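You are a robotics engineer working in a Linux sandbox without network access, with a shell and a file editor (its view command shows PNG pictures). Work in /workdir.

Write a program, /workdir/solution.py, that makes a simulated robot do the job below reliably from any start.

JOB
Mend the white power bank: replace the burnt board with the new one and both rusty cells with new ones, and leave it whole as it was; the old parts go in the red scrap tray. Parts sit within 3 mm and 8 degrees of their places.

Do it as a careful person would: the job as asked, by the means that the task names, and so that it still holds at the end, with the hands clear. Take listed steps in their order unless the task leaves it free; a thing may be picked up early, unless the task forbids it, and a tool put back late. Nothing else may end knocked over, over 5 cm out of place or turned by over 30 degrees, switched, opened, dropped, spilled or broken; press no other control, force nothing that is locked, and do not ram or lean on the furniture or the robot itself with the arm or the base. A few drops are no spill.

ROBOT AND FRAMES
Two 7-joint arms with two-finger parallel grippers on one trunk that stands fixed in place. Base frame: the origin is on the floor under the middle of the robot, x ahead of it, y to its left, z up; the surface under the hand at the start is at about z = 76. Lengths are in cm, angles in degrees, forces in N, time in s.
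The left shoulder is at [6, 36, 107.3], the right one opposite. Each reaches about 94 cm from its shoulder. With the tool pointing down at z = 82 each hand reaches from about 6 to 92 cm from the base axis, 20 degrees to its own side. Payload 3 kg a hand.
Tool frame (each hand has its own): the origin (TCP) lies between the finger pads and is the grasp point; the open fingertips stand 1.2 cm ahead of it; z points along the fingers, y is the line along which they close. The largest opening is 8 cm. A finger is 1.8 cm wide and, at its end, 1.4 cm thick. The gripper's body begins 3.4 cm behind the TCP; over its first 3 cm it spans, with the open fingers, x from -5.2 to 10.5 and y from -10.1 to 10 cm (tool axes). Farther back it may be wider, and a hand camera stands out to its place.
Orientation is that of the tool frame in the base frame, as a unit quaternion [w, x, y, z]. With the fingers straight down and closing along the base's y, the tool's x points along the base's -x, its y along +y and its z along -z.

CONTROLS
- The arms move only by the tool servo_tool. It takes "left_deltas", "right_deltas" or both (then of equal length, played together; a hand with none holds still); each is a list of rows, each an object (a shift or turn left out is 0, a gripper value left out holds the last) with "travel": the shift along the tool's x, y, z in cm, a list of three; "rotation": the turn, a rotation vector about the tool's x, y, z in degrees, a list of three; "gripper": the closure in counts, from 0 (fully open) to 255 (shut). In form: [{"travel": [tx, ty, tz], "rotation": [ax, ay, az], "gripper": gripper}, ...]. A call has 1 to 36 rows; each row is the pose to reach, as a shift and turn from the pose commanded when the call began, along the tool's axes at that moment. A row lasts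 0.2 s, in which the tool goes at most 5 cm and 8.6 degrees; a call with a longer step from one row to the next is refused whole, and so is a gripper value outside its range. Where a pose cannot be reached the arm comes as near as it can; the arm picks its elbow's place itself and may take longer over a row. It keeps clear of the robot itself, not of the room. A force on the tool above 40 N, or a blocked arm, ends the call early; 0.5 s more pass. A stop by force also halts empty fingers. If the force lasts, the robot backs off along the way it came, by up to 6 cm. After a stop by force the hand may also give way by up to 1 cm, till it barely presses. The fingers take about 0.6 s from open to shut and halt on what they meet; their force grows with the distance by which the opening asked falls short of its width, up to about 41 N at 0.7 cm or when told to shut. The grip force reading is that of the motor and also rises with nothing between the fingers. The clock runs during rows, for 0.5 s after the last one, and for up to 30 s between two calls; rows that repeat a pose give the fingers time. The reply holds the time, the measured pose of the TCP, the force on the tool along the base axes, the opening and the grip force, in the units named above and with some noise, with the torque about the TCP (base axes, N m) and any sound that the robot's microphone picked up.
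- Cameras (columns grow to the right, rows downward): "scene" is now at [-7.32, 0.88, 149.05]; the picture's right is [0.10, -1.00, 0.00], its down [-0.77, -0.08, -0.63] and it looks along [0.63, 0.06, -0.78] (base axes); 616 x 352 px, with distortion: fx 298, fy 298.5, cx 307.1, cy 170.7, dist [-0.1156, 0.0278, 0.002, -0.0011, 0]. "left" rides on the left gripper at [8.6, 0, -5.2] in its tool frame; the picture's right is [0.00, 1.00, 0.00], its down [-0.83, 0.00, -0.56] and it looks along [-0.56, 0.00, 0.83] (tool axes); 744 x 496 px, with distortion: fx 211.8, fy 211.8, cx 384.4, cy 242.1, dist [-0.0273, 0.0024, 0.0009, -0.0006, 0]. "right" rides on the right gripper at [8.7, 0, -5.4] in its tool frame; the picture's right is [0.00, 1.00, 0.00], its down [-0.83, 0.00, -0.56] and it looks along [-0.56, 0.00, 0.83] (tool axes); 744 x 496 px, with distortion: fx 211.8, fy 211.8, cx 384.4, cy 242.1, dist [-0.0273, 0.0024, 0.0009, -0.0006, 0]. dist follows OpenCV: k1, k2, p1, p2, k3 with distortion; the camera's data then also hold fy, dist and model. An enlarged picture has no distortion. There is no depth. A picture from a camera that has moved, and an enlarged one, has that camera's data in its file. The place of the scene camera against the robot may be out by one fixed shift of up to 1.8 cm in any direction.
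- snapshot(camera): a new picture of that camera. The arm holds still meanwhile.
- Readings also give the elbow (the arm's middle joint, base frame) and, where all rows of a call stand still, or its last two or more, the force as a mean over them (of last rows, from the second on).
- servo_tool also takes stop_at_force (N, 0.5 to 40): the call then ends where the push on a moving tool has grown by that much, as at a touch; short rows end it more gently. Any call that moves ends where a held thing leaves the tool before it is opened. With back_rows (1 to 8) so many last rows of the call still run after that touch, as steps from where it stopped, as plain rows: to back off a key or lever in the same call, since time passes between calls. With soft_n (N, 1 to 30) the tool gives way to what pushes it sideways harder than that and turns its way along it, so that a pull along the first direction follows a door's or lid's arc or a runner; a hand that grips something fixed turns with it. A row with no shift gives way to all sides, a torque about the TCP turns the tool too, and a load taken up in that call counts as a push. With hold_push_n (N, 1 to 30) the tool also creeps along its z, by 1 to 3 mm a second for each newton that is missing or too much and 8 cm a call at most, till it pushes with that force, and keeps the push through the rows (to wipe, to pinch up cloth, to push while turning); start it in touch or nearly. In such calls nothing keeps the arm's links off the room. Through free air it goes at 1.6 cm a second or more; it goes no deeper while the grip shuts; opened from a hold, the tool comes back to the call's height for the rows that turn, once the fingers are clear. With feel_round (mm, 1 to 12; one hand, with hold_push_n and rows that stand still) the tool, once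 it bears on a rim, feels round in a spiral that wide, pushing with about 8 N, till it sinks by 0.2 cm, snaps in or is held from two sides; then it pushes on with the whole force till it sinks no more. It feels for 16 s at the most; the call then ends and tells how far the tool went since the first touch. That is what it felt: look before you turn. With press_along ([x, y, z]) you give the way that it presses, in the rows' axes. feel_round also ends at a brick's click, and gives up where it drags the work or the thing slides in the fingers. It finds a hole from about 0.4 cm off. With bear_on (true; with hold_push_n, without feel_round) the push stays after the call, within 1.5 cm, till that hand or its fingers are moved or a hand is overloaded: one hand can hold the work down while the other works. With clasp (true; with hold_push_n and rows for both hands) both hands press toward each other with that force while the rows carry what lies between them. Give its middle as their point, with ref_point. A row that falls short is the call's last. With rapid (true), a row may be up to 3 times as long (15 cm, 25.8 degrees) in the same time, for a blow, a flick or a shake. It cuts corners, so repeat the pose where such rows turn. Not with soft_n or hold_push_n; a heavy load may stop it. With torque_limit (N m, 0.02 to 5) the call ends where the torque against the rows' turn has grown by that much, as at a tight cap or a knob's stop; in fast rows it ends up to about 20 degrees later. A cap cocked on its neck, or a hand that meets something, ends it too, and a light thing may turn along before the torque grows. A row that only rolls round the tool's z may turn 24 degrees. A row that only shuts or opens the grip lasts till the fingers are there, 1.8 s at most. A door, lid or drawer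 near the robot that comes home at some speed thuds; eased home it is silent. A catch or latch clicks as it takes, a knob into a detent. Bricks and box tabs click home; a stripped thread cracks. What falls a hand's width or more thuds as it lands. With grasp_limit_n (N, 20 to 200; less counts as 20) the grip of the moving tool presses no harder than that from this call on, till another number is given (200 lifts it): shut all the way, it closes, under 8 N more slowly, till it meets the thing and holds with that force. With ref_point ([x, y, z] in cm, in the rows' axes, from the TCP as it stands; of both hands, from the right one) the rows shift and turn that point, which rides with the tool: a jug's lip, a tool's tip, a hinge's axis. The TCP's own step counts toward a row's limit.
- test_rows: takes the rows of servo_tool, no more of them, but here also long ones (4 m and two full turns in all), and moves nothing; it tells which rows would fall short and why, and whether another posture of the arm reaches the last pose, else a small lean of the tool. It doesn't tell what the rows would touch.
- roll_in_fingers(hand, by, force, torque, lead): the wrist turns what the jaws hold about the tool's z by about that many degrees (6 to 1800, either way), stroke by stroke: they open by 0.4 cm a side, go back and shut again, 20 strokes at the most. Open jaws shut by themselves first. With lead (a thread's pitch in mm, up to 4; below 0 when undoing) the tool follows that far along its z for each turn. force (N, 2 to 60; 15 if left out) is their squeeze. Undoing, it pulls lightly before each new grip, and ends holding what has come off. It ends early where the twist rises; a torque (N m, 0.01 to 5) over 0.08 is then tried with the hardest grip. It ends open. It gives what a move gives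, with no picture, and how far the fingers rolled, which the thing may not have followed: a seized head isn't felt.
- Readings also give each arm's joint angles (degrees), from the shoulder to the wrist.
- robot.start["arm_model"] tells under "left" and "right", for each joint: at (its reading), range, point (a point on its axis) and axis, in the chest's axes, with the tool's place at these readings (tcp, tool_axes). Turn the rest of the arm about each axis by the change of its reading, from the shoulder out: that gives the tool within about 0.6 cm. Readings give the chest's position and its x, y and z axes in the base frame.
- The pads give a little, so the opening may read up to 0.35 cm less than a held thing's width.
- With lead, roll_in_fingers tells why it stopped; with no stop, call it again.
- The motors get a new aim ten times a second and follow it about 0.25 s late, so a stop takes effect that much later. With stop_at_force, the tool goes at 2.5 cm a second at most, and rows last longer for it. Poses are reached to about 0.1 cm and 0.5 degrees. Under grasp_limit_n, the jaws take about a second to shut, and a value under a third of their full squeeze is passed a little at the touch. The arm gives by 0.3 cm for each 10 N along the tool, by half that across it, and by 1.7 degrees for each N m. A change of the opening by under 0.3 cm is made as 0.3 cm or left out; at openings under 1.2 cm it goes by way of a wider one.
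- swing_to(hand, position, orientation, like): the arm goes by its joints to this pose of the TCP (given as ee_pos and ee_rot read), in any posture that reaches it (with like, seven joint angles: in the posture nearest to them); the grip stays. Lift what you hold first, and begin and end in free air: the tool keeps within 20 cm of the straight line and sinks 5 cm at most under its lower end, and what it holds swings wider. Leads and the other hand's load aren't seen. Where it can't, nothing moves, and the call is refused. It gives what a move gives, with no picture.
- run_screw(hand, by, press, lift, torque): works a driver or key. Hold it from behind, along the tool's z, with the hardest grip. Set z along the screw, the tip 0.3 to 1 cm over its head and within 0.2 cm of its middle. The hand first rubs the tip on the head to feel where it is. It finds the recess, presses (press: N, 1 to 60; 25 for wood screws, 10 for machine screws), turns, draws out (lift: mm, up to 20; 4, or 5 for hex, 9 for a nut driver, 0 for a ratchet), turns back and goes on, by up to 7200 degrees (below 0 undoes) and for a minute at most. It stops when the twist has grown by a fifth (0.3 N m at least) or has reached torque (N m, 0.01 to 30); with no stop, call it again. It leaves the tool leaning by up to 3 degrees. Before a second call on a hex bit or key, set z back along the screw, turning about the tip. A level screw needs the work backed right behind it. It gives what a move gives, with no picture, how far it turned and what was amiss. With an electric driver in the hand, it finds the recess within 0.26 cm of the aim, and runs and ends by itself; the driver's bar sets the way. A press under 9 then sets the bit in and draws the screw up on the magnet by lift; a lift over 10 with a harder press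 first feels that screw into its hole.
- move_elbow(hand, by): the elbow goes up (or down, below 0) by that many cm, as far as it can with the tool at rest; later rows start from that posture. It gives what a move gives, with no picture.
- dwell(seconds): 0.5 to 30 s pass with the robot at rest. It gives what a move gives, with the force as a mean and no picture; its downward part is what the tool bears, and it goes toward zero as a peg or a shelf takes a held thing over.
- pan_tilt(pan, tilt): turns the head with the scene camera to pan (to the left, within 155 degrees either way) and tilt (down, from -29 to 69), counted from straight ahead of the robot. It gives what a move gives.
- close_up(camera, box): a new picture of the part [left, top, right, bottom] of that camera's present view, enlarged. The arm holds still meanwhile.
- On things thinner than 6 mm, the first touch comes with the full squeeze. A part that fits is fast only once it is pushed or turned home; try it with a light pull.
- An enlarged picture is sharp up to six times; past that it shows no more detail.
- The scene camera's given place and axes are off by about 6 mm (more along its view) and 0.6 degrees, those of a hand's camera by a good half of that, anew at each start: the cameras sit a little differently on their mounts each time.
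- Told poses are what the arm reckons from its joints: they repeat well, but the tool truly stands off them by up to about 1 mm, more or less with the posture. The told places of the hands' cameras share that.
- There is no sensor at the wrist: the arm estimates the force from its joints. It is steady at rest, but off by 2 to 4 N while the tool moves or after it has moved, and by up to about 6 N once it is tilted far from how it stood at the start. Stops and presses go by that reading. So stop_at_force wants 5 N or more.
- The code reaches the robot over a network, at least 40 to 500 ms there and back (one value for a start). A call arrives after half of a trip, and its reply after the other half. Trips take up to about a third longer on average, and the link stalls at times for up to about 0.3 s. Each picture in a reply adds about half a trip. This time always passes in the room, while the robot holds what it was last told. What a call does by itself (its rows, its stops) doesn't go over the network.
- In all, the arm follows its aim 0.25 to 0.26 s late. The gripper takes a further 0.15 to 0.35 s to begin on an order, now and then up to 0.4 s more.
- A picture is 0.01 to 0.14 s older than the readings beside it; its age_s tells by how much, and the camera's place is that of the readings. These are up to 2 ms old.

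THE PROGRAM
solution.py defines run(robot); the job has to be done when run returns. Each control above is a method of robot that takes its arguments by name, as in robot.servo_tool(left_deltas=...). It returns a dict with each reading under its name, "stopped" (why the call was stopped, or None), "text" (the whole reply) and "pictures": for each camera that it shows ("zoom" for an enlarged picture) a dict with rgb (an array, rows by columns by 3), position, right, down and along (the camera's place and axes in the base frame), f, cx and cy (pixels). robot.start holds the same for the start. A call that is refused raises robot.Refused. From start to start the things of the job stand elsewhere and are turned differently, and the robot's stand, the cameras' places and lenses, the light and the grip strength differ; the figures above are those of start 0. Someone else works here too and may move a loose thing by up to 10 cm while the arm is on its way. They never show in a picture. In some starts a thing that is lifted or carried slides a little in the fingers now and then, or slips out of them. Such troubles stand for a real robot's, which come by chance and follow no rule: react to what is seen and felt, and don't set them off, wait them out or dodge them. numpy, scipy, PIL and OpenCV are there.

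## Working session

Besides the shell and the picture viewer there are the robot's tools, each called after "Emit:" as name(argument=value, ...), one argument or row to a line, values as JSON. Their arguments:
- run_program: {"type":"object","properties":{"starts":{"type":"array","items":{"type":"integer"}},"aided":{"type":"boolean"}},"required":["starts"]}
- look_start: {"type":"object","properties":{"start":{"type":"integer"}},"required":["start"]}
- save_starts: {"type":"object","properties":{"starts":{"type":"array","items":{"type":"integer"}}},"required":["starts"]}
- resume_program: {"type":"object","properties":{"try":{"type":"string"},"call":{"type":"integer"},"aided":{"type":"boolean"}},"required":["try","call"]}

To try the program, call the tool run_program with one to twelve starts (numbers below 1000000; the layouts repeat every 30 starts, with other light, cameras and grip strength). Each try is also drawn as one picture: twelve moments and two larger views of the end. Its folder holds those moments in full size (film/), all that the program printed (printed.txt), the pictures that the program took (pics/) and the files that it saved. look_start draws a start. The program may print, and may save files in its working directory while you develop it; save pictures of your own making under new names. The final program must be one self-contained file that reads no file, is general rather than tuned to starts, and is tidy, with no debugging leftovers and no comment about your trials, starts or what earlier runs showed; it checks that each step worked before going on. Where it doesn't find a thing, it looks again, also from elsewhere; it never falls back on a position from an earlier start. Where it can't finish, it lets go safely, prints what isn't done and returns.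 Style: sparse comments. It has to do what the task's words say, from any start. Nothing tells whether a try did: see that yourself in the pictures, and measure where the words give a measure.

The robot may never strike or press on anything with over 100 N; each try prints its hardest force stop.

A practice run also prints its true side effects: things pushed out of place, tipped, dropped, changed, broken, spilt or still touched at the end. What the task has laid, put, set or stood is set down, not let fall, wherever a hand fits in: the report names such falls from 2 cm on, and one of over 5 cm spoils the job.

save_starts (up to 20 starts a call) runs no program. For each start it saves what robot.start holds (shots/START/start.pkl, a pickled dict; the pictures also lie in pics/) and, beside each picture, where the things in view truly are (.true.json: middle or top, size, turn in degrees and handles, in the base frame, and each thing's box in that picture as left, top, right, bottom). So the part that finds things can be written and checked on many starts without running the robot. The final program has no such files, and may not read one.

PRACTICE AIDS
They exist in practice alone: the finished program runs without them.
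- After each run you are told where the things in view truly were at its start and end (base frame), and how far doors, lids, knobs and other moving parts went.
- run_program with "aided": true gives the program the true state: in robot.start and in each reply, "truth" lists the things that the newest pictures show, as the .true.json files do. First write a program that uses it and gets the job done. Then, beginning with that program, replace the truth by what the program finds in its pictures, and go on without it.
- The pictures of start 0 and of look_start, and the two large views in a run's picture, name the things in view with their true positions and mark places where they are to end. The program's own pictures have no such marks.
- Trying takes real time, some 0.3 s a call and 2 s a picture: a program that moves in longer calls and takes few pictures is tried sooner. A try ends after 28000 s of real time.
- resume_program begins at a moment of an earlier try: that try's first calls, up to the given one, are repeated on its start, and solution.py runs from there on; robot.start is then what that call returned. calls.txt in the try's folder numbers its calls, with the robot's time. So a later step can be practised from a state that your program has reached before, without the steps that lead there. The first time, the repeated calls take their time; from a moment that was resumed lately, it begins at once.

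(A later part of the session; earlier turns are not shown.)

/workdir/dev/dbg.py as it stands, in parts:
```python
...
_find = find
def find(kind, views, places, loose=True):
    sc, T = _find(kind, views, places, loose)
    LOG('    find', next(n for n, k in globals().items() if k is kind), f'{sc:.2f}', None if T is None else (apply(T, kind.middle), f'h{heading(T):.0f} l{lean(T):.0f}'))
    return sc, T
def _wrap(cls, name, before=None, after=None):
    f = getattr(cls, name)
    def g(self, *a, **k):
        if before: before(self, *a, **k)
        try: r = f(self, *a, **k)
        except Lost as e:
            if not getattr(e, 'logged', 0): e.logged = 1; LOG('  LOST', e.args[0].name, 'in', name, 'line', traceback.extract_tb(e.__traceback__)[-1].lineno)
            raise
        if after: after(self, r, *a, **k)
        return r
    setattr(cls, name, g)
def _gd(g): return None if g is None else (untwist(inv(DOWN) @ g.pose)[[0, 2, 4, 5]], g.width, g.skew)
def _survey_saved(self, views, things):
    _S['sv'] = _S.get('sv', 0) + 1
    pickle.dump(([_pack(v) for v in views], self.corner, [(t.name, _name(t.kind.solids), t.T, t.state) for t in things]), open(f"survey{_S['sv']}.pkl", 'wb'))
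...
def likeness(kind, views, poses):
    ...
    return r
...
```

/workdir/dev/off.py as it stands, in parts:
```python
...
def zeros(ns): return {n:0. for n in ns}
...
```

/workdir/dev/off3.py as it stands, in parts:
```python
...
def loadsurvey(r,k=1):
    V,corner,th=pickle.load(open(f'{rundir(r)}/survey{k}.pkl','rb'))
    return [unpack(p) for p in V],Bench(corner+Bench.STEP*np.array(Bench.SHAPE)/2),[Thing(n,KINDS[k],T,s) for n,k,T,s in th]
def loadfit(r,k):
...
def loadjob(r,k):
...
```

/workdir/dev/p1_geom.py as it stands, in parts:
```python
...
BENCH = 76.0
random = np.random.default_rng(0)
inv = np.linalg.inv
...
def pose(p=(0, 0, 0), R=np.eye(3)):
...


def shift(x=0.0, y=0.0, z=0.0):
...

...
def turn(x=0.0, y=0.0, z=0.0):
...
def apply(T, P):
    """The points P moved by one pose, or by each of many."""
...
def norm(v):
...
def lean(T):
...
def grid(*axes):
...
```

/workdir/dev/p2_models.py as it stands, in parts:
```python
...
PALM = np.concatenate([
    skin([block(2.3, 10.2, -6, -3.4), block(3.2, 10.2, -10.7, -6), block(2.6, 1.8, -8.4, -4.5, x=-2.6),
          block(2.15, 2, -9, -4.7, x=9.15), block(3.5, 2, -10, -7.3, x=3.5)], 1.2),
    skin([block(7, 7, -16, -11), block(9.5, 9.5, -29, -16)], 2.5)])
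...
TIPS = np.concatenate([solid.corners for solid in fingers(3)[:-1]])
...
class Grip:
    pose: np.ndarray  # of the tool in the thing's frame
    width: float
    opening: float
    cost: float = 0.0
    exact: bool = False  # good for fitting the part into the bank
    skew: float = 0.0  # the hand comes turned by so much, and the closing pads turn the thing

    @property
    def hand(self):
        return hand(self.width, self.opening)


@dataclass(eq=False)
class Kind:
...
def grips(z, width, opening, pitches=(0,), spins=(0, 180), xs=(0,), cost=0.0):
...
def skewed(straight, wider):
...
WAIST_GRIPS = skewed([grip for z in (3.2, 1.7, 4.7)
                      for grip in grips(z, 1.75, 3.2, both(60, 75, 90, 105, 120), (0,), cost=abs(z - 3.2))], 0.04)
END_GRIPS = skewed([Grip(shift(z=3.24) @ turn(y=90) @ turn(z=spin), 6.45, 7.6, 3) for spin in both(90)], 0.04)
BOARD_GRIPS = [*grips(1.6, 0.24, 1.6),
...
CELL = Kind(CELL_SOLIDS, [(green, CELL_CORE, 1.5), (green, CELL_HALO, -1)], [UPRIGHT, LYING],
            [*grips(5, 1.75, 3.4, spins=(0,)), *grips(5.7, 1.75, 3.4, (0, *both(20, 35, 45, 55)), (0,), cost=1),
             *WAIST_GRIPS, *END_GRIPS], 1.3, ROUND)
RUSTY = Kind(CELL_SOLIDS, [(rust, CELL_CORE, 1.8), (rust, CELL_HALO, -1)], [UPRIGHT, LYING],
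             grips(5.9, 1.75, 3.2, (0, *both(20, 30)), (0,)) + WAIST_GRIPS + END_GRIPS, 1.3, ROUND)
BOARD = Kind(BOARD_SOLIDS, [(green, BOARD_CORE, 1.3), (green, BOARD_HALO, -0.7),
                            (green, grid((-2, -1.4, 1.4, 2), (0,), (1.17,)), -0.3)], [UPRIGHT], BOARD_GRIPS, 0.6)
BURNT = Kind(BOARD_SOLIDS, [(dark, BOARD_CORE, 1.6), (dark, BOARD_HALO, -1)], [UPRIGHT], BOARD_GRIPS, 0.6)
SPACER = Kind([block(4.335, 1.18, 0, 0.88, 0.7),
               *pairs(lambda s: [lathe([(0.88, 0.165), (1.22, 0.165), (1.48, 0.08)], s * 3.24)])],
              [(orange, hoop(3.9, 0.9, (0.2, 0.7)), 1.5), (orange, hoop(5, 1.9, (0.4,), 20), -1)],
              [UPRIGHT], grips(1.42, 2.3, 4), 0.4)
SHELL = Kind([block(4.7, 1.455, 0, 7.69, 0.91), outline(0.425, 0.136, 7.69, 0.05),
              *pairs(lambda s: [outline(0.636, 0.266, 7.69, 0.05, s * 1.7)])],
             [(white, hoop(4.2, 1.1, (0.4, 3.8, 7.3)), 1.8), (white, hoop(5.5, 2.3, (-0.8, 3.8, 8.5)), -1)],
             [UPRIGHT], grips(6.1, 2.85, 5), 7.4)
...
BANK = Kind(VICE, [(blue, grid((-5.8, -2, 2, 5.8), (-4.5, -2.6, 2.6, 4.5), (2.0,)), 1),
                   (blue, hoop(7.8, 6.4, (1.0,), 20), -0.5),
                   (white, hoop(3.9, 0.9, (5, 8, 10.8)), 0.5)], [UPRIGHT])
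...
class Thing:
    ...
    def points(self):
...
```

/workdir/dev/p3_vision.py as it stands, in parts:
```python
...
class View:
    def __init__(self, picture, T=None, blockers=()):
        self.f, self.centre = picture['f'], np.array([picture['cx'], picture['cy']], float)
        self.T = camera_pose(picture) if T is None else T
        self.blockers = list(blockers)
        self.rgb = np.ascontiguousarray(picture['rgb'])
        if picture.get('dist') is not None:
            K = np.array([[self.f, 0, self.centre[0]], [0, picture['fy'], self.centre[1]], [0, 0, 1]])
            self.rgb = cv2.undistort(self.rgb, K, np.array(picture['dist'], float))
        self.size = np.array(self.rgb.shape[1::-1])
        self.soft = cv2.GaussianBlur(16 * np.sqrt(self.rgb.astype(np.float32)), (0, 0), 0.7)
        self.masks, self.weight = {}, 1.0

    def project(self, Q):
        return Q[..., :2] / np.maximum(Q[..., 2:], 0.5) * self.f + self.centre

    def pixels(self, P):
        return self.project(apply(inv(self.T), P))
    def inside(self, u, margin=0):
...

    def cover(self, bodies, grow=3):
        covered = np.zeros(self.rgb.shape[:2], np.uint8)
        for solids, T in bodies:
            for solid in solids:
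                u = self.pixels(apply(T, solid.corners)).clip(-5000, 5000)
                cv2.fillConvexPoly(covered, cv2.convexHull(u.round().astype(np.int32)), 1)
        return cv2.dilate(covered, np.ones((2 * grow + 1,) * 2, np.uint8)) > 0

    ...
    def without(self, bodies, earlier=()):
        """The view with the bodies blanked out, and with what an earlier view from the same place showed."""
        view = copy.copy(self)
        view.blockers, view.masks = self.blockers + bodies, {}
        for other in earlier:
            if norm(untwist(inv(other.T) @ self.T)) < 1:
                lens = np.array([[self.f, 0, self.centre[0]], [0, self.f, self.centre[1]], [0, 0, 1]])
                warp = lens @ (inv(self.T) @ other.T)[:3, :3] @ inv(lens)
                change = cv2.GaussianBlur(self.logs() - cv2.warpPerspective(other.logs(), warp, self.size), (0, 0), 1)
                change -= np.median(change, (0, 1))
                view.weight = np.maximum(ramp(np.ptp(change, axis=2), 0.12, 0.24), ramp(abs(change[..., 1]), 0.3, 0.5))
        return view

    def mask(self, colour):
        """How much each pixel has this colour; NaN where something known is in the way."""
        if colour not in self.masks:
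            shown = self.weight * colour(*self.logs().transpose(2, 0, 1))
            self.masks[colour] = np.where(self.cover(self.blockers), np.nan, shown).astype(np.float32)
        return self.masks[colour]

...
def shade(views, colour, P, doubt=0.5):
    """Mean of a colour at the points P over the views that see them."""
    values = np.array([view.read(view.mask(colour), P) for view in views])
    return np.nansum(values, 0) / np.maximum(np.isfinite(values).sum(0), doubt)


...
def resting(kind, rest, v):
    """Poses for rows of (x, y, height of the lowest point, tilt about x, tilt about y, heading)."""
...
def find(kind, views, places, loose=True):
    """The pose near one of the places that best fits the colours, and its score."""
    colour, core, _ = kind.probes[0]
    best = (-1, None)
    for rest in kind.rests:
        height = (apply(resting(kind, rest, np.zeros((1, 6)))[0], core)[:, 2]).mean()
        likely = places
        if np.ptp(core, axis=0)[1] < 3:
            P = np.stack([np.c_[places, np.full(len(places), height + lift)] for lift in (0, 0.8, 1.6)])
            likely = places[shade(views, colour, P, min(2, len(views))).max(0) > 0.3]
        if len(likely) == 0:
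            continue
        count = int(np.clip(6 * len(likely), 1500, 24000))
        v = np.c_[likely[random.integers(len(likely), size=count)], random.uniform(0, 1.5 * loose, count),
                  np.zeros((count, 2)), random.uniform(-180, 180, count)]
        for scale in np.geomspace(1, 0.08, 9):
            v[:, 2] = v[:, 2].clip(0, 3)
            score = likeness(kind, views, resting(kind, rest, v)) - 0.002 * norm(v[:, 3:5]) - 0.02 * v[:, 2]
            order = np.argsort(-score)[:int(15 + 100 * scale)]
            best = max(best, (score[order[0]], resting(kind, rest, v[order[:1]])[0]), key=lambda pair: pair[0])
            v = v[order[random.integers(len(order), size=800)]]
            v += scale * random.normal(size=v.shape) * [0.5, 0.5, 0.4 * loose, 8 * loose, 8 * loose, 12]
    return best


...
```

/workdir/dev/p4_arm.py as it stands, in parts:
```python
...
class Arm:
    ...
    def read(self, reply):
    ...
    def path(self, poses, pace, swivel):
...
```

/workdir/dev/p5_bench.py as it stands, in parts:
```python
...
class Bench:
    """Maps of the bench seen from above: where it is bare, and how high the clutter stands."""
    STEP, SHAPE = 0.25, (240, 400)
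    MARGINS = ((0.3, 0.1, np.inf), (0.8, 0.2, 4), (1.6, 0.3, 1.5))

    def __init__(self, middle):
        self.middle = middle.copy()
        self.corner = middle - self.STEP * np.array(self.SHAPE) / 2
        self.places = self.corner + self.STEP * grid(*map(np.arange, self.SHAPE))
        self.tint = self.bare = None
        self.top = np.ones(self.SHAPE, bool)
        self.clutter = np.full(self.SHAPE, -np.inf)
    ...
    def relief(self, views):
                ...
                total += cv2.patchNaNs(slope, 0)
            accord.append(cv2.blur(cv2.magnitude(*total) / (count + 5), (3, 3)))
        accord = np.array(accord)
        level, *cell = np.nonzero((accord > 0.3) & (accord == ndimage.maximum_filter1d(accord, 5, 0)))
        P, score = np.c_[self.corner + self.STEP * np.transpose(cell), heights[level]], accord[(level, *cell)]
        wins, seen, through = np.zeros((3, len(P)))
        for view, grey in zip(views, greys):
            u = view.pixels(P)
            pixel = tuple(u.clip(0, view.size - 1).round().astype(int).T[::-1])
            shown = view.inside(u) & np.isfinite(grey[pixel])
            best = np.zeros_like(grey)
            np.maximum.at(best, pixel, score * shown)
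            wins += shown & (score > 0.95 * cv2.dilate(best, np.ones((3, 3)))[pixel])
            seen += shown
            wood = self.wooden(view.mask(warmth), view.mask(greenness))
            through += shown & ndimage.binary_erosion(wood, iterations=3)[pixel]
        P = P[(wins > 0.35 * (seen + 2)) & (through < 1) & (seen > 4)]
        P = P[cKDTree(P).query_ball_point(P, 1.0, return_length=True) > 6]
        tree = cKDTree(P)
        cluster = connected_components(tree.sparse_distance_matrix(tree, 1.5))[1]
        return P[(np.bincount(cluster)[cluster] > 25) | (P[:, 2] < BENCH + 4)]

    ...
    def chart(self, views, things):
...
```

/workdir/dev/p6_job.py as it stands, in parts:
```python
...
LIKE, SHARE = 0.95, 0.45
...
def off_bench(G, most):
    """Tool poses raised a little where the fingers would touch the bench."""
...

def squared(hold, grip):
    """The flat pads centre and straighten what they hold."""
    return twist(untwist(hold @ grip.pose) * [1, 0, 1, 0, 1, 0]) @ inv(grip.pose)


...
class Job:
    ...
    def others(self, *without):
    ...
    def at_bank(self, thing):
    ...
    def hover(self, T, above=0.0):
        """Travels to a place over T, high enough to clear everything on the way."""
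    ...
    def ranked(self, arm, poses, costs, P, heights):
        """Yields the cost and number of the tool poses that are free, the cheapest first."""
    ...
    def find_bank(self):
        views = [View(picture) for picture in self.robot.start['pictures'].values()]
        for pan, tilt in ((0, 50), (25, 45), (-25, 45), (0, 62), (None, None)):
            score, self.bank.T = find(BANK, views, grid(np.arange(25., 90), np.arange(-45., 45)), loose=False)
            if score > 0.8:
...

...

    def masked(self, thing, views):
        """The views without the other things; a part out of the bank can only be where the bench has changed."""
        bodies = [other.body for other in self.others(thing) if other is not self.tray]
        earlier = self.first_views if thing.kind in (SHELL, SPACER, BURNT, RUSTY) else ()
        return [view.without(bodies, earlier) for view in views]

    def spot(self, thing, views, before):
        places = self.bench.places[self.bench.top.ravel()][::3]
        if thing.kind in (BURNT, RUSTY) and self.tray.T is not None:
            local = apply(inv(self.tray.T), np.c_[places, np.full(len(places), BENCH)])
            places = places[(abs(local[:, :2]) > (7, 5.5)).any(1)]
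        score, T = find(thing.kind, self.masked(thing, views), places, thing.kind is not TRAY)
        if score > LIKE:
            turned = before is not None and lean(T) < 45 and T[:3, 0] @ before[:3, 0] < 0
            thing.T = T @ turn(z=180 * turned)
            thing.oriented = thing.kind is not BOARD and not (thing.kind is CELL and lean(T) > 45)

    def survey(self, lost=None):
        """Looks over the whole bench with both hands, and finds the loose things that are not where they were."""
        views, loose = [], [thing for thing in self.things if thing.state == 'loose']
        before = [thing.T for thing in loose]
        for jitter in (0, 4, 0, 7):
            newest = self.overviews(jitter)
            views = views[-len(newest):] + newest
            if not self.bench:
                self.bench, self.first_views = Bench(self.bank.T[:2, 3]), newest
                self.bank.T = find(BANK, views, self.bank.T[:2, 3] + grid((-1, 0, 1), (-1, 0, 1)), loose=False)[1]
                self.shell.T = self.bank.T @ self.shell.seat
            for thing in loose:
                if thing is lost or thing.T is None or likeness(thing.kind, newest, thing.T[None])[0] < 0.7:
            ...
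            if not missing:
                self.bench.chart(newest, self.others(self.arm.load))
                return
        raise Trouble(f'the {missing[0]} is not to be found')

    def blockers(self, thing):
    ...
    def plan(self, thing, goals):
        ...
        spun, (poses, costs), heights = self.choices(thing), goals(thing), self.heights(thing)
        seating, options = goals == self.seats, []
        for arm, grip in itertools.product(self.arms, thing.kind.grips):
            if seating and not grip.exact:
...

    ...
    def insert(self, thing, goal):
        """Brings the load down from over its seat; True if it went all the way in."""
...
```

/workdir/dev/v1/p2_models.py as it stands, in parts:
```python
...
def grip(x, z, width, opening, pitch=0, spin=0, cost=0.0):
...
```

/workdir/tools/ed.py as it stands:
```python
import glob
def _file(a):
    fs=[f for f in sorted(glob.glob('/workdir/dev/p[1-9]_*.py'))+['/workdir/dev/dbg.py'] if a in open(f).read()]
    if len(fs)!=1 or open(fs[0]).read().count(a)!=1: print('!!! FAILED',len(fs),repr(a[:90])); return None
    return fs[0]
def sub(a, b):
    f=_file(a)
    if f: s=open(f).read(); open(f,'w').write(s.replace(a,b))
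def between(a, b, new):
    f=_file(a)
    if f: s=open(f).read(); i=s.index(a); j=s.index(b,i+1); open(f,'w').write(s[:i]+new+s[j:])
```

View /workdir/pics/m.png

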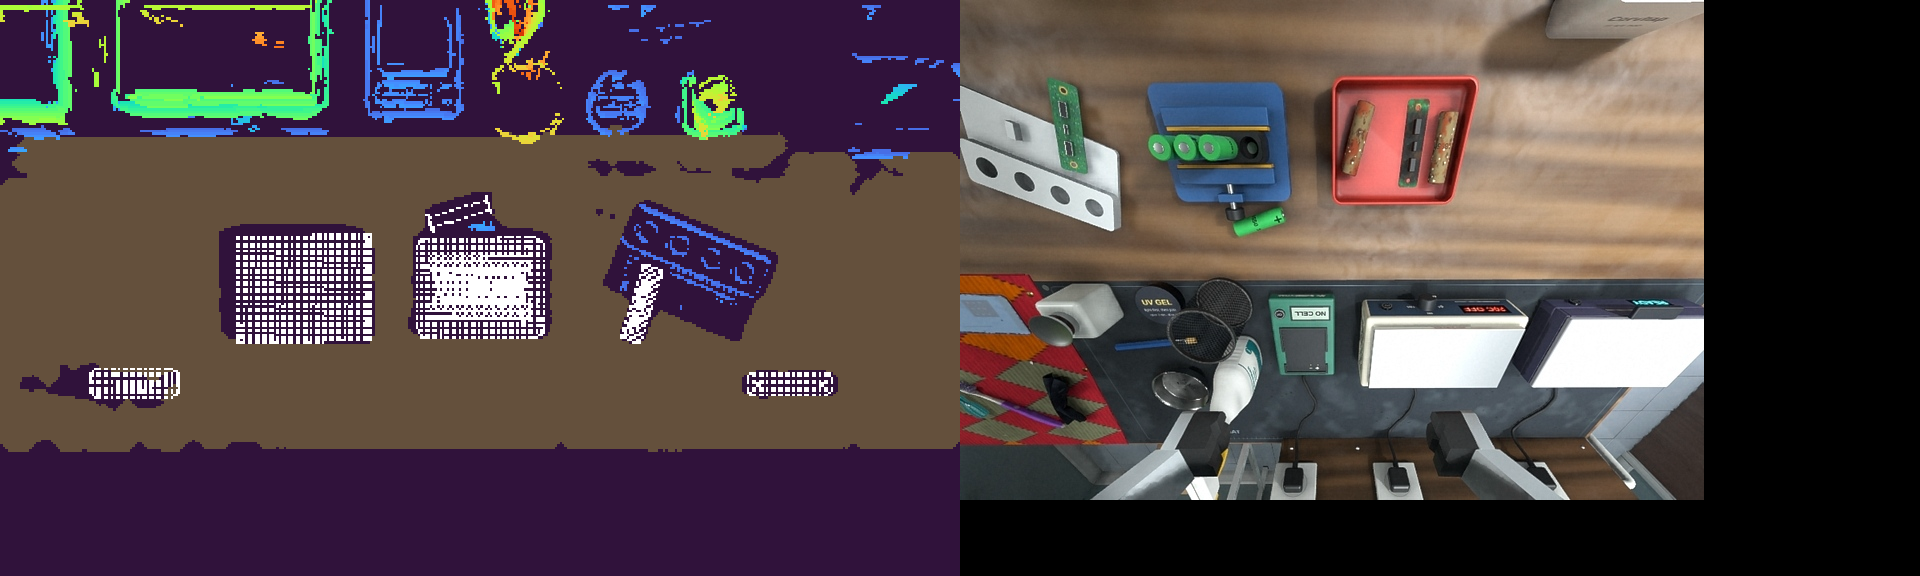

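```bash
cd /workdir; for s in 90 99 101 102 103 104 105 106 107 110 111 112; do d=runs/026_start$s; echo $s $(stat -c %y $d/survey1.pkl | cut -c12-19) $(stat -c %y $d/log.txt | cut -c12-19) $(grep STEP $d/log.txt | tail -1) $(ls $d | grep -v -E "fit|state|survey" | tr '\n' ' '); done; ps aux --sort=-rss | head -5 | cut -c1-200
```

```text
90 09:36:45 09:46:35 [186 331s] STEP 9 fitting the second new cell (real 640s) log.txt pics printed.txt solution.py
99 09:36:30 09:46:25 [209 326s] STEP 9 fitting the second new cell (real 660s) log.txt pics printed.txt solution.py
101 09:34:59 10:03:08 [329 635s] STEP 14 clearing the hands (real 1786s) calls.txt film film.png log.txt pics printed.txt solution.py
102 09:36:31 10:04:17 [370 611s] STEP 14 clearing the hands (real 1770s) calls.txt film film.png log.txt pics printed.txt solution.py
103 09:35:48 10:02:43 [317 626s] STEP 14 clearing the hands (real 1728s) calls.txt film film.png log.txt pics printed.txt solution.py
104 09:34:41 10:03:58 [369 615s] STEP 14 clearing the hands (real 1838s) calls.txt film film.png log.txt pics printed.txt solution.py
105 09:34:51 09:46:35 [211 376s] STEP 10 putting the spacer back (real 722s) log.txt pics printed.txt solution.py
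106 09:35:05 09:57:16 [189 372s] STEP 9 fitting the second new cell (real 670s) calls.txt film film.png log.txt pics printed.txt solution.py
107 09:35:53 09:47:29 [215 401s] STEP 10 putting the spacer back (real 736s) log.txt pics printed.txt solution.py
110 09:35:53 10:03:16 [311 644s] STEP 14 clearing the hands (real 1763s) calls.txt film film.png log.txt pics printed.txt solution.py
111 09:36:45 10:02:42 [312 582s] STEP 14 clearing the hands (real 1673s) calls.txt film film.png log.txt pics printed.txt solution.py
112 09:35:36 09:46:23 [248 394s] STEP 11 fitting the new board (real 751s) log.txt pics printed.txt solution.py
USER       PID %CPU %MEM    VSZ   RSS TTY      STAT START   TIME COMMAND
root         1  0.4  0.2  62560 11892 ?        S<Ll 04:15   1:35 /process_api --firecracker-init --addr 0.0.0.0:2024 --max-ws-buffer-size 32768 --block-local-connections --log-vsock-port 5002 --contro
agent    17929  0.0  0.1   7112  4232 ?        R    10:08   0:00 ps aux --sort=-rss
agent      440  0.0  0.0   6148  3604 ?        Ss   04:15   0:00 bash /dev/fd/3
```

```bash
cd /workdir; grep -n "gripping(\|off_bench(\|\.soft\|at_bank(" dev/p[1-6]_*.py dev/dbg.py | cut -c1-190
```

```text
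dev/p3_vision.py:20:        self.soft = cv2.GaussianBlur(16 * np.sqrt(self.rgb.astype(np.float32)), (0, 0), 0.7)
dev/p3_vision.py:41:        return np.log((self.soft / 16) ** 2 + 6)
dev/p3_vision.py:163:    gx, gy = (cv2.remap(cv2.Sobel(view.soft, -1, dx, 1 - dx, scale=1 / 8), at[..., 0], at[..., 1], cv2.INTER_CUBIC)
dev/p6_job.py:20:def off_bench(G, most):
dev/p6_job.py:25:def gripping(T, grip):
dev/p6_job.py:27:    return off_bench(pose(G[..., :3, 3], (turn(z=grip.skew) @ G)[..., :3, :3]), 0.9)
dev/p6_job.py:59:    def at_bank(self, thing):
dev/p6_job.py:234:            G = gripping(thing.T, grip)
dev/p6_job.py:254:                   for cost, T in zip(arm.strain(gripping(poses, grip)) + 2 * grip.cost, poses)]
dev/p6_job.py:302:            takes = gripping(poses, RIGHTING)
dev/p6_job.py:341:            takes = gripping(spun, grip)
dev/p6_job.py:342:            take = list(self.ranked(arm, takes, 0, PALM if self.at_bank(thing) else grip.hand, heights))
dev/p6_job.py:345:                puts = off_bench(poses @ inv(squared(inv(takes[k]) @ spun[k], grip)), 0.3)
dev/p6_job.py:362:            self.hover(gripping(thing.T, grip), 4)
dev/p6_job.py:368:        G = gripping(thing.T, grip)
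dev/p6_job.py:382:        arm.go(raised(arm.aim, 1 + thing.kind.entry if self.at_bank(thing) else 1.5), pace=0.5)
dev/p6_job.py:453:        puts, P = off_bench(poses @ inv(arm.hold), 0.5), PALM if goals == self.seats else arm.grip.hand
dev/p6_job.py:574:        if thing is self.bank or self.at_bank(thing):
dev/p6_job.py:597:        if thing.state == 'loose' and not self.at_bank(thing):
dev/dbg.py:68:_wrap(Job, 'plan', after=lambda s, r, t, *a: LOG('  plan', t.name, s.arm.side, _gd(r), None if r is None else s.arm.stance(gripping(t.T, r))))
```

```bash
cd /workdir; cat > /tmp/e2.py <<'E'
exec(open('tools/ed.py').read())
sub('''        self.soft = cv2.GaussianBlur(16 * np.sqrt(self.rgb.astype(np.float32)), (0, 0), 0.7)
        self.masks, self.weight = {}, 1.0
''', '''        self.masks, self.weight = {}, 1.0
        self.screen = np.broadcast_to(0, self.rgb.shape[:2])  # points lower than this are hidden

    def soft(self):
        return cv2.GaussianBlur(16 * np.sqrt(self.rgb.astype(np.float32)), (0, 0), 0.7)
''')
between('    def cover(self, bodies', '''        for other in earlier:''', '''    def index(self, u):
        return tuple(u[..., k].clip(0, self.size[k] - 1).round().astype(int) for k in (1, 0))

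    def paint(self, shapes):
        """An image of (points, value) pairs, the later ones on top."""
        image = np.zeros(self.rgb.shape[:2], np.float32)
        for P, value in shapes:
            u = self.pixels(P).clip(-5000, 5000)
            cv2.fillConvexPoly(image, cv2.convexHull(u.round().astype(np.int32)), float(value))
        return cv2.dilate(image, np.ones((7, 7), np.uint8))

    def logs(self):
        return np.log((self.soft() / 16) ** 2 + 6)

    def without(self, shapes, earlier=()):
        """The view without what the shapes hide and what an earlier view from the same place showed."""
        view = copy.copy(self)
        view.screen, view.masks = self.paint(shapes), {}
''')
sub('''        """How much each pixel has this colour; NaN where something known is in the way."""
        if colour not in self.masks:
            shown = self.weight * colour(*self.logs().transpose(2, 0, 1))
            self.masks[colour] = np.where(self.cover(self.blockers), np.nan, shown).astype(np.float32)
''', '''        """How much each pixel has this colour; NaN where the hand is in the way."""
        if colour not in self.masks:
            hidden = self.paint((apply(T, solid.corners), 1) for solids, T in self.blockers for solid in solids)
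            shown = self.weight * colour(*self.logs().transpose(2, 0, 1))
            self.masks[colour] = np.where(hidden, np.nan, shown).astype(np.float32)
''')
sub('''    values = np.array([view.read(view.mask(colour), P) for view in views])
    return np.nansum(values, 0) / np.maximum(np.isfinite(values).sum(0), doubt)
''', '''    total, count = np.zeros((2,) + P.shape[:-1])
    for view in views:
        u = view.pixels(P)
        pixel = view.index(u)
        value = view.mask(colour)[pixel]
        seen = view.inside(u) & np.isfinite(value) & (P[..., 2] > view.screen[pixel])
        total += np.where(seen, value, 0)
        count += seen
    return total / np.maximum(count, doubt)
''')
between('def find(kind, views, places, loose=True):\n    """', '''            order = np.argsort(-score)''', '''def find(kind, views, places, loose=True):
    """The pose near one of the places (x, y, height over the bench) that best fits the colours, and its score."""
    colour, core, _ = kind.probes[0]
    best = (-1, None)
    for rest in kind.rests:
        likely = places
        if loose:
            height = apply(resting(kind, rest, np.zeros((1, 6)))[0], core)[:, 2].mean()
            likely = places[shade(views, colour, places + (0, 0, height), min(2, len(views))) > 0.3]
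        if len(likely) == 0:
            continue
        count = int(np.clip(6 * len(likely), 3000, 20000))
        tilts = random.normal(size=(count, 2)) * random.choice((0, 15 * loose), (count, 1))
        v = np.c_[likely[random.integers(len(likely), size=count)], tilts, random.uniform(-180, 180, count)]
        for scale in np.geomspace(1, 0.08, 10):
            v[:, 2] = v[:, 2].clip(0)
            score = likeness(kind, views, resting(kind, rest, v)) - 0.002 * norm(v[:, 3:5]) - 0.02 * v[:, 2].clip(0, 3)
''')
sub('''    gx, gy = (cv2.remap(cv2.Sobel(view.soft, -1, dx, 1 - dx, scale=1 / 8), at[..., 0], at[..., 1], cv2.INTER_CUBIC)
''', '''    soft = view.soft()
    gx, gy = (cv2.remap(cv2.Sobel(soft, -1, dx, 1 - dx, scale=1 / 8), at[..., 0], at[..., 1], cv2.INTER_CUBIC)
''')
sub('''            pixel = tuple(u.clip(0, view.size - 1).round().astype(int).T[::-1])
''', '''            pixel = view.index(u)
''')
sub('''connected_components(tree.sparse_distance_matrix(tree, 1.5))[1]''', '''connected_components(tree.sparse_distance_matrix(tree, 1.5, output_type='coo_matrix'))[1]''')
sub("MARGINS = ((0.3, 0.1, np.inf), (0.8, 0.2, 4), (1.6, 0.3, 1.5))", "MARGINS = ((0.25, 0, np.inf), (0.5, 0.1, 10), (1, 0.2, 4), (1.75, 0.3, 1.5))  # sideways, upward, cost")
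sub("for grip in grips(z, 1.75, 3.2, both(60, 75, 90, 105, 120), (0,), cost=abs(z - 3.2))], 0.04)", "for grip in grips(z, 1.75, 2.6, both(60, 75, 90, 105, 120), (0,), cost=abs(z - 3.2))], 0.05)")
sub("END_GRIPS = skewed([Grip(shift(z=3.24) @ turn(y=90) @ turn(z=spin), 6.45, 7.6, 3) for spin in both(90)], 0.04)",
    """END_GRIPS = skewed([Grip(shift(0, side, 3.24) @ turn(y=90) @ turn(z=spin), 6.45, 7.3, 3 + 3 * abs(side))
                    for spin in both(90) for side in (0, *both(0.6))], 0.05)""")
sub('''    @property
    def body(self):''', '''    @property
    def floor(self):
        return max(BENCH, self.points[:, 2].min())

    @property
    def body(self):''')
between('def off_bench(G', 'def squared', '''def off_floor(G, most, floor=BENCH):
    """Tool poses raised a little where the fingers would touch what lies under them."""
    return pose((floor + 0.2 - apply(G, TIPS)[..., 2].min(-1, keepdims=True)).clip(0, most) * (0, 0, 1)) @ G


def gripping(T, grip, floor=BENCH):
    G = T @ grip.pose
    return off_floor(pose(G[..., :3, 3], (turn(z=grip.skew) @ G)[..., :3, :3]), 0.9, floor)


''')
sub("puts = off_bench(poses @ inv(squared(", "puts = off_floor(poses @ inv(squared(")
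sub("puts, P = off_bench(poses", "puts, P = off_floor(poses")
sub('''            G = gripping(thing.T, grip)
            self.hover(arm.within''', '''            G = gripping(thing.T, grip, thing.floor)
            self.hover(arm.within''')
sub('''        G = gripping(thing.T, grip)
        self.hover(G, 4)''', '''        G = gripping(thing.T, grip, thing.floor)
        self.hover(G, 4)''')
sub('''            takes = gripping(spun, grip)
            take = list(self.ranked(arm, takes, 0, PALM if self.at_bank(thing) else grip.hand, heights))
''', '''            takes = gripping(spun, grip, floor)
            take = list(self.ranked(arm, takes, 0, PALM if in_bank else grip.hand, heights))
''')
sub('''        seating, options = goals == self.seats, []
''', '''        floor, in_bank = thing.floor, self.at_bank(thing) and lean(thing.T) < 20
        seating, options = goals == self.seats, []
''')
sub("score, self.bank.T = find(BANK, views, grid(np.arange(25., 90), np.arange(-45., 45)), loose=False)", "score, self.bank.T = find(BANK, views, grid(np.arange(25., 90), np.arange(-45., 45), (0,)), loose=False)")
sub('''                self.bench, self.first_views = Bench(self.bank.T[:2, 3]), newest
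                self.bank.T = find(BANK, views, self.bank.T[:2, 3] + grid((-1, 0, 1), (-1, 0, 1)), loose=False)[1]
''', '''                self.bench, self.first_views = Bench(self.bank.T[:2, 3]), newest
                near = [*self.bank.T[:2, 3], 0] + grid((-1, 0, 1), (-1, 0, 1), (0,))
                self.bank.T = find(BANK, views, near, loose=False)[1]
''')
between('    def masked(self', '''        if score > LIKE:''', '''    def masked(self, thing, views):
        """The views without the other things; a part out of the bank can only be where the bench has changed."""
        shapes = []
        for other in self.others(thing):
            alike = other.kind.probes[0][0] is thing.kind.probes[0][0]
            for P in (apply(other.T, solid.corners) for solid in other.kind.solids if not solid.mark):
                shapes.append((P, P[:, 2].max() + 100 * alike))
        shapes.sort(key=lambda shape: shape[0][:, 2].max())
        earlier = self.first_views if thing.kind in (SHELL, SPACER, BURNT, RUSTY) else ()
        return [view.without(shapes, earlier) for view in views]

    def places(self, thing):
        """Where a loose thing may be: on the bench, on something low, or on the vice and the bank."""
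        xy = self.bench.places[self.bench.top.ravel()][::3]
        if thing.kind in (BURNT, RUSTY):
            xy = xy[(abs(apply(inv(self.tray.T), np.c_[xy, np.full(len(xy), BENCH)])[:, :2]) > (7, 5.5)).any(1)]
        near = xy[norm(xy - self.bank.T[:2, 3]) < 8]
        layers = [(xy if height < 2 else near, height) for height in np.arange(0, 0.1 if thing is self.tray else 12, 0.8)]
        return np.concatenate([np.c_[where, np.full(len(where), height)] for where, height in layers])

    def spot(self, thing, views, before):
        score, T = find(thing.kind, self.masked(thing, views), self.places(thing), thing is not self.tray)
''')
sub('''                self.bench.chart(newest, self.others(self.arm.load))
''', '''                self.bench.chart(newest, self.others(self.arm.load))
                for view in newest:
                    view.masks.clear()
''')
E
python /tmp/e2.py; python dev/t15.py; python dev/t14.py | tail -4; grep -n "self.things = " dev/p6_job.py
```

```text
start 89 89 0.7s
job 112 112 0.8s
views 128 126 0.8s
new cell 223 161 4.1s
[67.69   8.165 76.927]
spacer 223 151 6.5s
[ 49.855 -25.57   76.951]
scrap tray 279 151 9.4s
[59.731 24.396 77.25 ]
new board 279 169 10.9s
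[ 58.322 -10.474  77.024]
shell 279 151 13.6s
[49.837 42.633 80.052]
chart 287 249 16.3s
plan 287 249 17.2s
plan 287 249 17.7s
scrap 287 249 17.8s
spots 287 252 18.1s
17 right [ -0.   -3.2 -69.3  69.3] 6.45 0 [-1. -0. 17.] strain 4.5 [ 8.1 -0.2 -5.6] [60.   6.1 83.1]
None 0.006965160369873047
None 0.3553447723388672
('left', array([ -0. ,  -3.2, -69.3, -69.3]), 6.45, array([  68.,    9.,   77.,   -1.,   -0., -163.])) 0.5346865653991699
53:        self.things = [self.bank, self.shell, self.burnt, self.spacer, *self.slots, self.tray, *self.cells, self.board]
```

```bash
cd /workdir; cat > /tmp/e3.py <<'E'
exec(open('tools/ed.py').read())
sub('''        if thing.kind in (BURNT, RUSTY):
            xy = xy[(abs(apply(inv(self.tray.T), np.c_[xy, np.full(len(xy), BENCH)])[:, :2]) > (7, 5.5)).any(1)]
        near = xy[norm(xy - self.bank.T[:2, 3]) < 8]
        layers = [(xy if height < 2 else near, height) for height in np.arange(0, 0.1 if thing is self.tray else 12, 0.8)]
        return np.concatenate([np.c_[where, np.full(len(where), height)] for where, height in layers])
''', '''        if thing.kind in (BURNT, RUSTY) and self.tray.T is not None:
            xy = xy[(abs((xy - self.tray.T[:2, 3]) @ self.tray.T[:2, :2]) > (7, 5.5)).any(1)]
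        near = xy[norm(xy - self.bank.T[:2, 3]) < 8]
        heights = (0,) if thing is self.tray else np.arange(0, 12, 0.8)
        return np.concatenate([np.insert(xy if height < 2 else near, 2, height, 1) for height in heights])
''')
E
python /tmp/e3.py; cat > dev/t16.py <<'E'
exec(open('/workdir/dev/off3.py').read())
_find=find
def find(*a,**k):
    global LASTS
    r=_find(*a,**k); LASTS=r[0]; return r
for d in sorted(glob.glob('/workdir/runs/02[46]_*'))[int(sys.argv[1])::2]:
    r=os.path.basename(d)
    j=loadjob(r,1); V,b,things=loadsurvey(r,1); out=[]
    loose=[t for t in j.things if t.state=='loose']; old=[t.T for t in loose]
    oldc=[t.centre for t in loose]
    for t in loose: t.T=None
    for t,T in zip(loose,old):
        j.spot(t,V,None)
        if t.T is None: out.append(f'{t.name} MISSING {LASTS:.2f}'); continue
        k=int(np.argmin([norm(t.centre-c) for c in oldc])); ax=2 if t.kind is CELL else 0
        out.append(f'{t.name[-5:]} {LASTS:.2f} d{norm(t.centre-oldc[k]):.2f} a{np.degrees(np.arccos(min(1,abs(t.T[:3,ax]@old[k][:3,ax])))):.0f} l{lean(t.T):.0f}/{lean(old[k]):.0f}')
    print(r,' | '.join(out),flush=True)
E
python dev/t16.py 0 > /tmp/a.txt & python dev/t16.py 1; wait; cat /tmp/a.txt
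```

```text
024_start64  tray 1.25 d0.30 a1 l0/0 |  cell 1.24 d0.05 a1 l0/1 |  cell 1.17 d0.67 a82 l93/12 | new board MISSING 0.57
024_start66  tray 1.27 d0.31 a0 l0/0 |  cell 1.24 d0.03 a1 l2/1 |  cell 1.17 d0.29 a3 l3/0 | board 1.11 d0.16 a1 l2/0
024_start68  tray 1.25 d0.37 a0 l0/0 |  cell 1.26 d0.05 a1 l2/2 |  cell 1.24 d0.20 a3 l1/3 | board 1.02 d0.04 a1 l1/2
024_start89  tray 1.26 d0.31 a1 l0/0 |  cell 1.21 d0.09 a1 l87/86 |  cell 1.20 d0.17 a1 l1/0 | board 1.27 d0.07 a1 l1/0
026_start102  tray 1.23 d0.29 a0 l0/0 |  cell 1.20 d0.08 a0 l1/1 |  cell 1.21 d0.15 a0 l1/1 | board 1.10 d0.02 a2 l4/3
026_start104  tray 1.19 d0.30 a0 l0/0 |  cell 1.27 d0.16 a1 l2/1 |  cell 1.20 d0.24 a0 l2/2 | board 1.20 d0.02 a1 l1/0
026_start106  tray 1.24 d0.24 a1 l0/0 |  cell 1.24 d0.24 a1 l1/2 |  cell 1.11 d0.01 a1 l0/1 | board 1.14 d0.06 a1 l23/22
026_start110  tray 1.18 d0.21 a0 l0/0 |  cell 1.25 d0.35 a1 l1/0 |  cell 1.20 d0.16 a2 l0/2 | board 1.21 d0.02 a1 l1/1
026_start112  tray 1.26 d0.26 a1 l0/0 |  cell 1.22 d0.26 a2 l1/1 |  cell 1.20 d0.28 a1 l3/1 | board 1.11 d0.07 a0 l1/1
026_start99  tray 1.23 d0.07 a1 l0/0 |  cell 1.22 d0.02 a1 l3/1 |  cell 1.20 d0.07 a1 l2/1 | board 1.23 d0.13 a0 l0/0
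024_start63  tray 1.25 d0.29 a1 l0/0 |  cell 1.19 d0.13 a1 l1/1 |  cell 1.18 d0.16 a2 l2/1 | board 1.13 d0.06 a0 l1/0
024_start65  tray 1.22 d0.27 a0 l0/0 |  cell 1.29 d0.06 a1 l1/2 |  cell 1.21 d0.07 a1 l1/0 | board 1.11 d0.04 a1 l12/11
024_start67  tray 1.26 d0.19 a1 l0/0 |  cell 1.22 d0.12 a1 l1/1 |  cell 1.20 d0.08 a2 l3/1 | board 1.25 d0.08 a1 l0/1
024_start84  tray 1.26 d0.33 a0 l0/0 |  cell 1.20 d0.08 a0 l2/2 |  cell 1.13 d0.48 a84 l88/25 | new board MISSING 0.72
026_start101  tray 1.25 d0.13 a0 l0/0 |  cell 1.29 d0.10 a2 l4/2 |  cell 1.23 d0.14 a1 l1/0 | board 1.24 d0.10 a0 l0/1
026_start103  tray 1.22 d0.36 a0 l0/0 |  cell 1.25 d0.11 a1 l1/1 |  cell 1.23 d0.05 a0 l1/1 | board 1.28 d0.05 a2 l1/0
026_start105  tray 1.26 d0.37 a0 l0/0 |  cell 1.22 d0.09 a1 l1/0 |  cell 1.12 d0.07 a1 l0/0 | board 1.04 d0.03 a1 l1/1
026_start107  tray 1.26 d0.29 a1 l0/0 |  cell 1.28 d0.19 a1 l2/0 |  cell 1.22 d0.09 a0 l2/1 | board 1.05 d0.05 a1 l7/7
026_start111  tray 1.26 d0.29 a0 l0/0 |  cell 1.26 d0.18 a0 l1/1 |  cell 1.24 d0.05 a0 l1/0 | board 1.20 d0.10 a0 l0/0
026_start90  tray 1.24 d0.26 a0 l0/0 |  cell 1.30 d0.07 a0 l0/0 |  cell 1.23 d0.08 a3 l6/3 | board 1.13 d0.07 a2 l9/3
```

```bash
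cd /workdir; cat > dev/t17.py <<'E'
exec(open('/workdir/dev/off3.py').read())
def ex(r,g,b): return g-np.maximum(r,b)
def gg(r,g,b): return g
def gr(r,g,b): return g-r
def gb(r,g,b): return g-b
for d in sorted(glob.glob('/workdir/runs/02[2346]_*')):
    r=os.path.basename(d)
    try: V,b,things=loadsurvey(r,1)
    except Exception as e: continue
    out=[]
    for half in (V[:6],V[6:]):
      o=''
      for kind in (CELL,BOARD):
        vals=[]
        for t in things:
            if t.kind.solids is kind.solids and t.name.startswith('new'):
                P=apply(t.T,kind.probes[0][1])[None]
                for v in half:
                    x=np.array([v.read(v.mask(c),P)[0] for c in (ex,gg)]).T
                    vals.append(x[x[:,0]>0.15])
        vals=np.concatenate(vals)
        o+=f' ex {np.percentile(vals[:,0],[20,50,80]).round(2)} g {np.percentile(vals[:,1],[20,50,80]).round(1)}' if len(vals) else ' -'
      out.append(o)
    print(r[-7:],'|'.join(out),flush=True)
E
python dev/t17.py | sed 's/  */ /g'
```

```text
Traceback (most recent call last):
  File "/workdir/dev/t17.py", line 17, in <module>
    P=apply(t.T,kind.probes[0][1])[None]
      ~~~~~^^^^^^^^^^^^^^^^^^^^^^^
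  File "/workdir/dev/p1_geom.py", line 62, in apply
    return np.asarray(P, float) @ T[..., :3, :3].swapaxes(-1, -2) + (T[:, None, :3, 3] if T.ndim == 3 else T[:3, 3])
                                  ~^^^^^^^^^^^^^
TypeError: 'NoneType' object is not subscriptable
```

```bash
cd /workdir; sed -i 's/Thing(n,KINDS\[k\],T,s)/Thing(n,KINDS[k],s,None,T)/' dev/off3.py; python dev/t17.py | sed 's/  */ /g'
```

```text
start31 ex [0.47 0.65 0.74] g [4.1 4.5 4.8] ex [0.24 0.32 0.37] g [3.9 4.3 4.5]| ex [0.56 0.7 0.75] g [4.3 4.7 4.9] ex [0.19 0.32 0.45] g [4.3 4.3 4.4]
start34 ex [0.48 0.65 0.69] g [4.8 4.9 5.1] ex [0.28 0.35 0.41] g [4.6 4.7 4.9]| ex [0.47 0.58 0.66] g [4.7 4.9 5.2] ex [0.23 0.31 0.36] g [4.2 4.5 4.7]
start40 ex [0.45 0.58 0.63] g [4.5 4.8 4.9] ex [0.25 0.31 0.34] g [4.5 4.6 4.7]| ex [0.53 0.69 0.71] g [4.6 4.9 5. ] ex [0.27 0.37 0.42] g [4.5 4.7 4.8]
start46 ex [0.49 0.69 0.77] g [4.7 4.9 5.1] ex [0.25 0.29 0.37] g [4.5 4.6 4.7]| ex [0.54 0.68 0.74] g [4.7 4.9 5.1] ex [0.27 0.32 0.35] g [4.7 4.8 4.9]
start48 ex [0.46 0.59 0.66] g [4.8 5.1 5.2] ex [0.29 0.35 0.4 ] g [4.6 4.7 4.7]| ex [0.51 0.58 0.65] g [4.7 4.9 5.1] ex [0.29 0.33 0.39] g [4.5 4.7 4.9]
start49 ex [0.39 0.53 0.69] g [4.8 5.1 5.3] ex [0.29 0.36 0.4 ] g [4.7 4.9 5.1]| ex [0.49 0.58 0.68] g [4.5 4.9 5.1] ex [0.2 0.25 0.38] g [4.4 4.8 5. ]
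start54 ex [0.41 0.51 0.63] g [4.9 5.1 5.3] ex [0.22 0.28 0.33] g [4.8 5. 5.1]| ex [0.42 0.59 0.67] g [4.4 4.8 5.1] ex [0.22 0.25 0.32] g [4.5 4.7 4.8]
start59 ex [0.5 0.58 0.64] g [4.7 4.9 5.1] ex [0.24 0.29 0.33] g [4.3 4.5 4.7]| ex [0.47 0.59 0.64] g [4.6 5. 5.2] ex [0.28 0.33 0.38] g [4.6 4.7 4.8]
start61 ex [0.52 0.64 0.71] g [4.3 4.6 4.9] ex [0.23 0.31 0.34] g [4. 4.4 4.6]| ex [0.51 0.67 0.7 ] g [4.8 5.1 5.3] ex [0.24 0.34 0.45] g [4.7 4.7 4.9]
start62 ex [0.35 0.49 0.61] g [4.9 5.2 5.3] ex [0.19 0.24 0.31] g [4.7 4.9 5. ]| ex [0.47 0.58 0.67] g [4.6 4.8 5. ] ex [0.28 0.35 0.39] g [4.6 4.7 4.9]
start65 ex [0.52 0.64 0.7 ] g [4.6 4.8 5.1] ex [0.25 0.31 0.35] g [4.4 4.6 4.8]| ex [0.53 0.64 0.69] g [4.4 4.7 4.9] ex [0.22 0.29 0.36] g [4.6 4.7 4.9]
start70 ex [0.46 0.63 0.72] g [4.5 4.7 4.9] ex [0.27 0.38 0.43] g [4.5 4.6 4.7]| ex [0.57 0.69 0.73] g [4.5 4.8 5. ] ex [0.28 0.38 0.44] g [4.3 4.5 4.7]
start78 ex [0.5 0.6 0.67] g [4.7 4.9 5.1] ex [0.26 0.35 0.4 ] g [4.4 4.5 4.6]| ex [0.54 0.62 0.7 ] g [4.8 5. 5.1] ex [0.29 0.35 0.4 ] g [4.5 4.7 4.8]
start79 ex [0.36 0.48 0.65] g [4.8 5. 5.2] ex [0.26 0.31 0.36] g [4.6 4.8 5. ]| ex [0.46 0.57 0.67] g [4.6 4.9 5.1] ex [0.18 0.24 0.32] g [4.4 4.9 5. ]
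start84 ex [0.44 0.56 0.66] g [4.6 4.8 5.1] ex [0.22 0.31 0.37] g [4.6 4.7 4.8]| ex [0.45 0.6 0.67] g [4.5 4.9 5.2] ex [0.22 0.28 0.32] g [4.7 4.8 4.9]
start89 ex [0.52 0.6 0.65] g [4.8 5.1 5.2] ex [0.26 0.3 0.36] g [4.3 4.7 4.8]| ex [0.48 0.62 0.67] g [4.7 5.1 5.3] ex [0.27 0.35 0.43] g [4.6 4.7 4.9]
start63 ex [0.45 0.64 0.69] g [4.7 5. 5.3] ex [0.27 0.32 0.37] g [4.8 4.9 5. ]| ex [0.5 0.66 0.71] g [4.3 4.7 5. ] ex [0.18 0.25 0.3 ] g [4.7 4.8 5. ]
start64 ex [0.56 0.73 0.77] g [4.7 4.9 5.1] ex [0.33 0.41 0.45] g [4.5 4.6 4.8]| ex [0.5 0.67 0.72] g [4.8 5. 5.3] ex [0.29 0.36 0.43] g [4.3 4.6 4.8]
start65 ex [0.5 0.62 0.7 ] g [4.6 4.8 5. ] ex [0.26 0.31 0.37] g [4.4 4.6 4.8]| ex [0.51 0.63 0.69] g [4.4 4.7 5. ] ex [0.2 0.29 0.37] g [4.6 4.7 5. ]
start66 ex [0.42 0.58 0.64] g [4.6 4.8 5.1] ex [0.22 0.27 0.32] g [4.7 4.8 4.9]| ex [0.48 0.66 0.69] g [4.7 4.9 5.2] ex [0.29 0.34 0.38] g [4.6 4.7 4.9]
start67 ex [0.46 0.62 0.69] g [4.5 4.7 5.1] ex [0.21 0.28 0.34] g [4.4 4.5 4.6]| ex [0.51 0.64 0.68] g [4.3 4.8 5.1] ex [0.29 0.34 0.4 ] g [4.8 4.9 4.9]
start68 ex [0.48 0.64 0.71] g [4.5 4.7 4.9] ex [0.26 0.34 0.39] g [4.5 4.6 4.6]| ex [0.48 0.61 0.66] g [4.6 4.7 5.1] ex [0.15 0.18 0.22] g [4.7 4.8 5. ]
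start84 ex [0.44 0.55 0.66] g [4.6 4.8 5.1] ex [0.23 0.29 0.36] g [4.6 4.7 4.8]| ex [0.45 0.61 0.66] g [4.5 4.9 5.2] ex [0.21 0.28 0.32] g [4.7 4.7 4.9]
start89 ex [0.53 0.61 0.65] g [4.8 5.1 5.2] ex [0.26 0.3 0.35] g [4.4 4.7 4.8]| ex [0.48 0.62 0.67] g [4.7 5.1 5.3] ex [0.28 0.35 0.42] g [4.6 4.7 4.9]
tart101 ex [0.54 0.65 0.74] g [4.4 4.7 4.9] ex [0.27 0.34 0.41] g [4.5 4.7 4.8]| ex [0.63 0.69 0.73] g [4.3 4.6 4.8] ex [0.35 0.41 0.45] g [4.4 4.6 4.7]
tart102 ex [0.55 0.72 0.8 ] g [4.1 4.4 4.7] ex [0.27 0.32 0.38] g [4.1 4.2 4.3]| ex [0.57 0.66 0.71] g [4.3 4.6 4.9] ex [0.2 0.26 0.3 ] g [4.6 4.8 4.9]
tart103 ex [0.4 0.64 0.69] g [4.6 4.9 5.1] ex [0.26 0.31 0.36] g [4.6 4.7 4.8]| ex [0.51 0.67 0.72] g [4.6 4.8 5. ] ex [0.32 0.39 0.47] g [4.4 4.6 4.7]
tart104 ex [0.51 0.68 0.75] g [4.6 4.8 5. ] ex [0.32 0.38 0.43] g [4.3 4.5 4.6]| ex [0.58 0.72 0.78] g [4.5 4.8 5.1] ex [0.27 0.38 0.48] g [4.4 4.7 4.9]
tart105 ex [0.47 0.64 0.68] g [4.6 4.9 5.2] ex [0.25 0.33 0.38] g [4.3 4.6 4.8]| ex [0.49 0.63 0.69] g [4.6 4.8 5.1] ex [0.2 0.24 0.3 ] g [4.4 4.6 4.9]
tart106 ex [0.47 0.67 0.75] g [4.5 4.7 4.9] ex [0.21 0.27 0.32] g [4.4 4.4 4.6]| ex [0.51 0.65 0.7 ] g [4.7 5. 5.2] ex [0.24 0.31 0.35] g [4.8 4.9 5. ]
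tart107 ex [0.47 0.59 0.65] g [4.8 5. 5.2] ex [0.21 0.27 0.32] g [4.7 4.8 5. ]| ex [0.54 0.61 0.64] g [4.4 4.8 5. ] ex [0.2 0.25 0.29] g [4.5 4.7 4.9]
tart110 ex [0.56 0.67 0.74] g [4.5 4.7 4.9] ex [0.29 0.35 0.4 ] g [4.4 4.5 4.7]| ex [0.52 0.66 0.71] g [4.3 4.5 4.7] ex [0.22 0.3 0.39] g [4.4 4.6 4.8]
tart111 ex [0.48 0.65 0.72] g [4.4 4.8 5. ] ex [0.27 0.34 0.39] g [4.4 4.6 4.7]| ex [0.52 0.68 0.72] g [4.5 4.8 5. ] ex [0.27 0.37 0.4 ] g [4.5 4.7 4.9]
tart112 ex [0.48 0.6 0.65] g [4.6 4.9 5.1] ex [0.25 0.3 0.35] g [4.5 4.7 4.9]| ex [0.57 0.65 0.68] g [4.5 4.9 5.1] ex [0.18 0.27 0.35] g [4.5 4.7 4.9]
start90 ex [0.49 0.61 0.68] g [4.7 5. 5.1] ex [0.28 0.31 0.36] g [4.8 4.9 4.9]| ex [0.55 0.62 0.65] g [4.7 4.9 5. ] ex [0.2 0.25 0.29] g [4.7 4.8 5. ]
start99 ex [0.49 0.69 0.76] g [4.4 4.7 5. ] ex [0.31 0.37 0.42] g [4.7 4.8 4.9]| ex [0.55 0.69 0.73] g [4.4 4.8 5.1] ex [0.19 0.29 0.35] g [4.9 5. 5.1]
```

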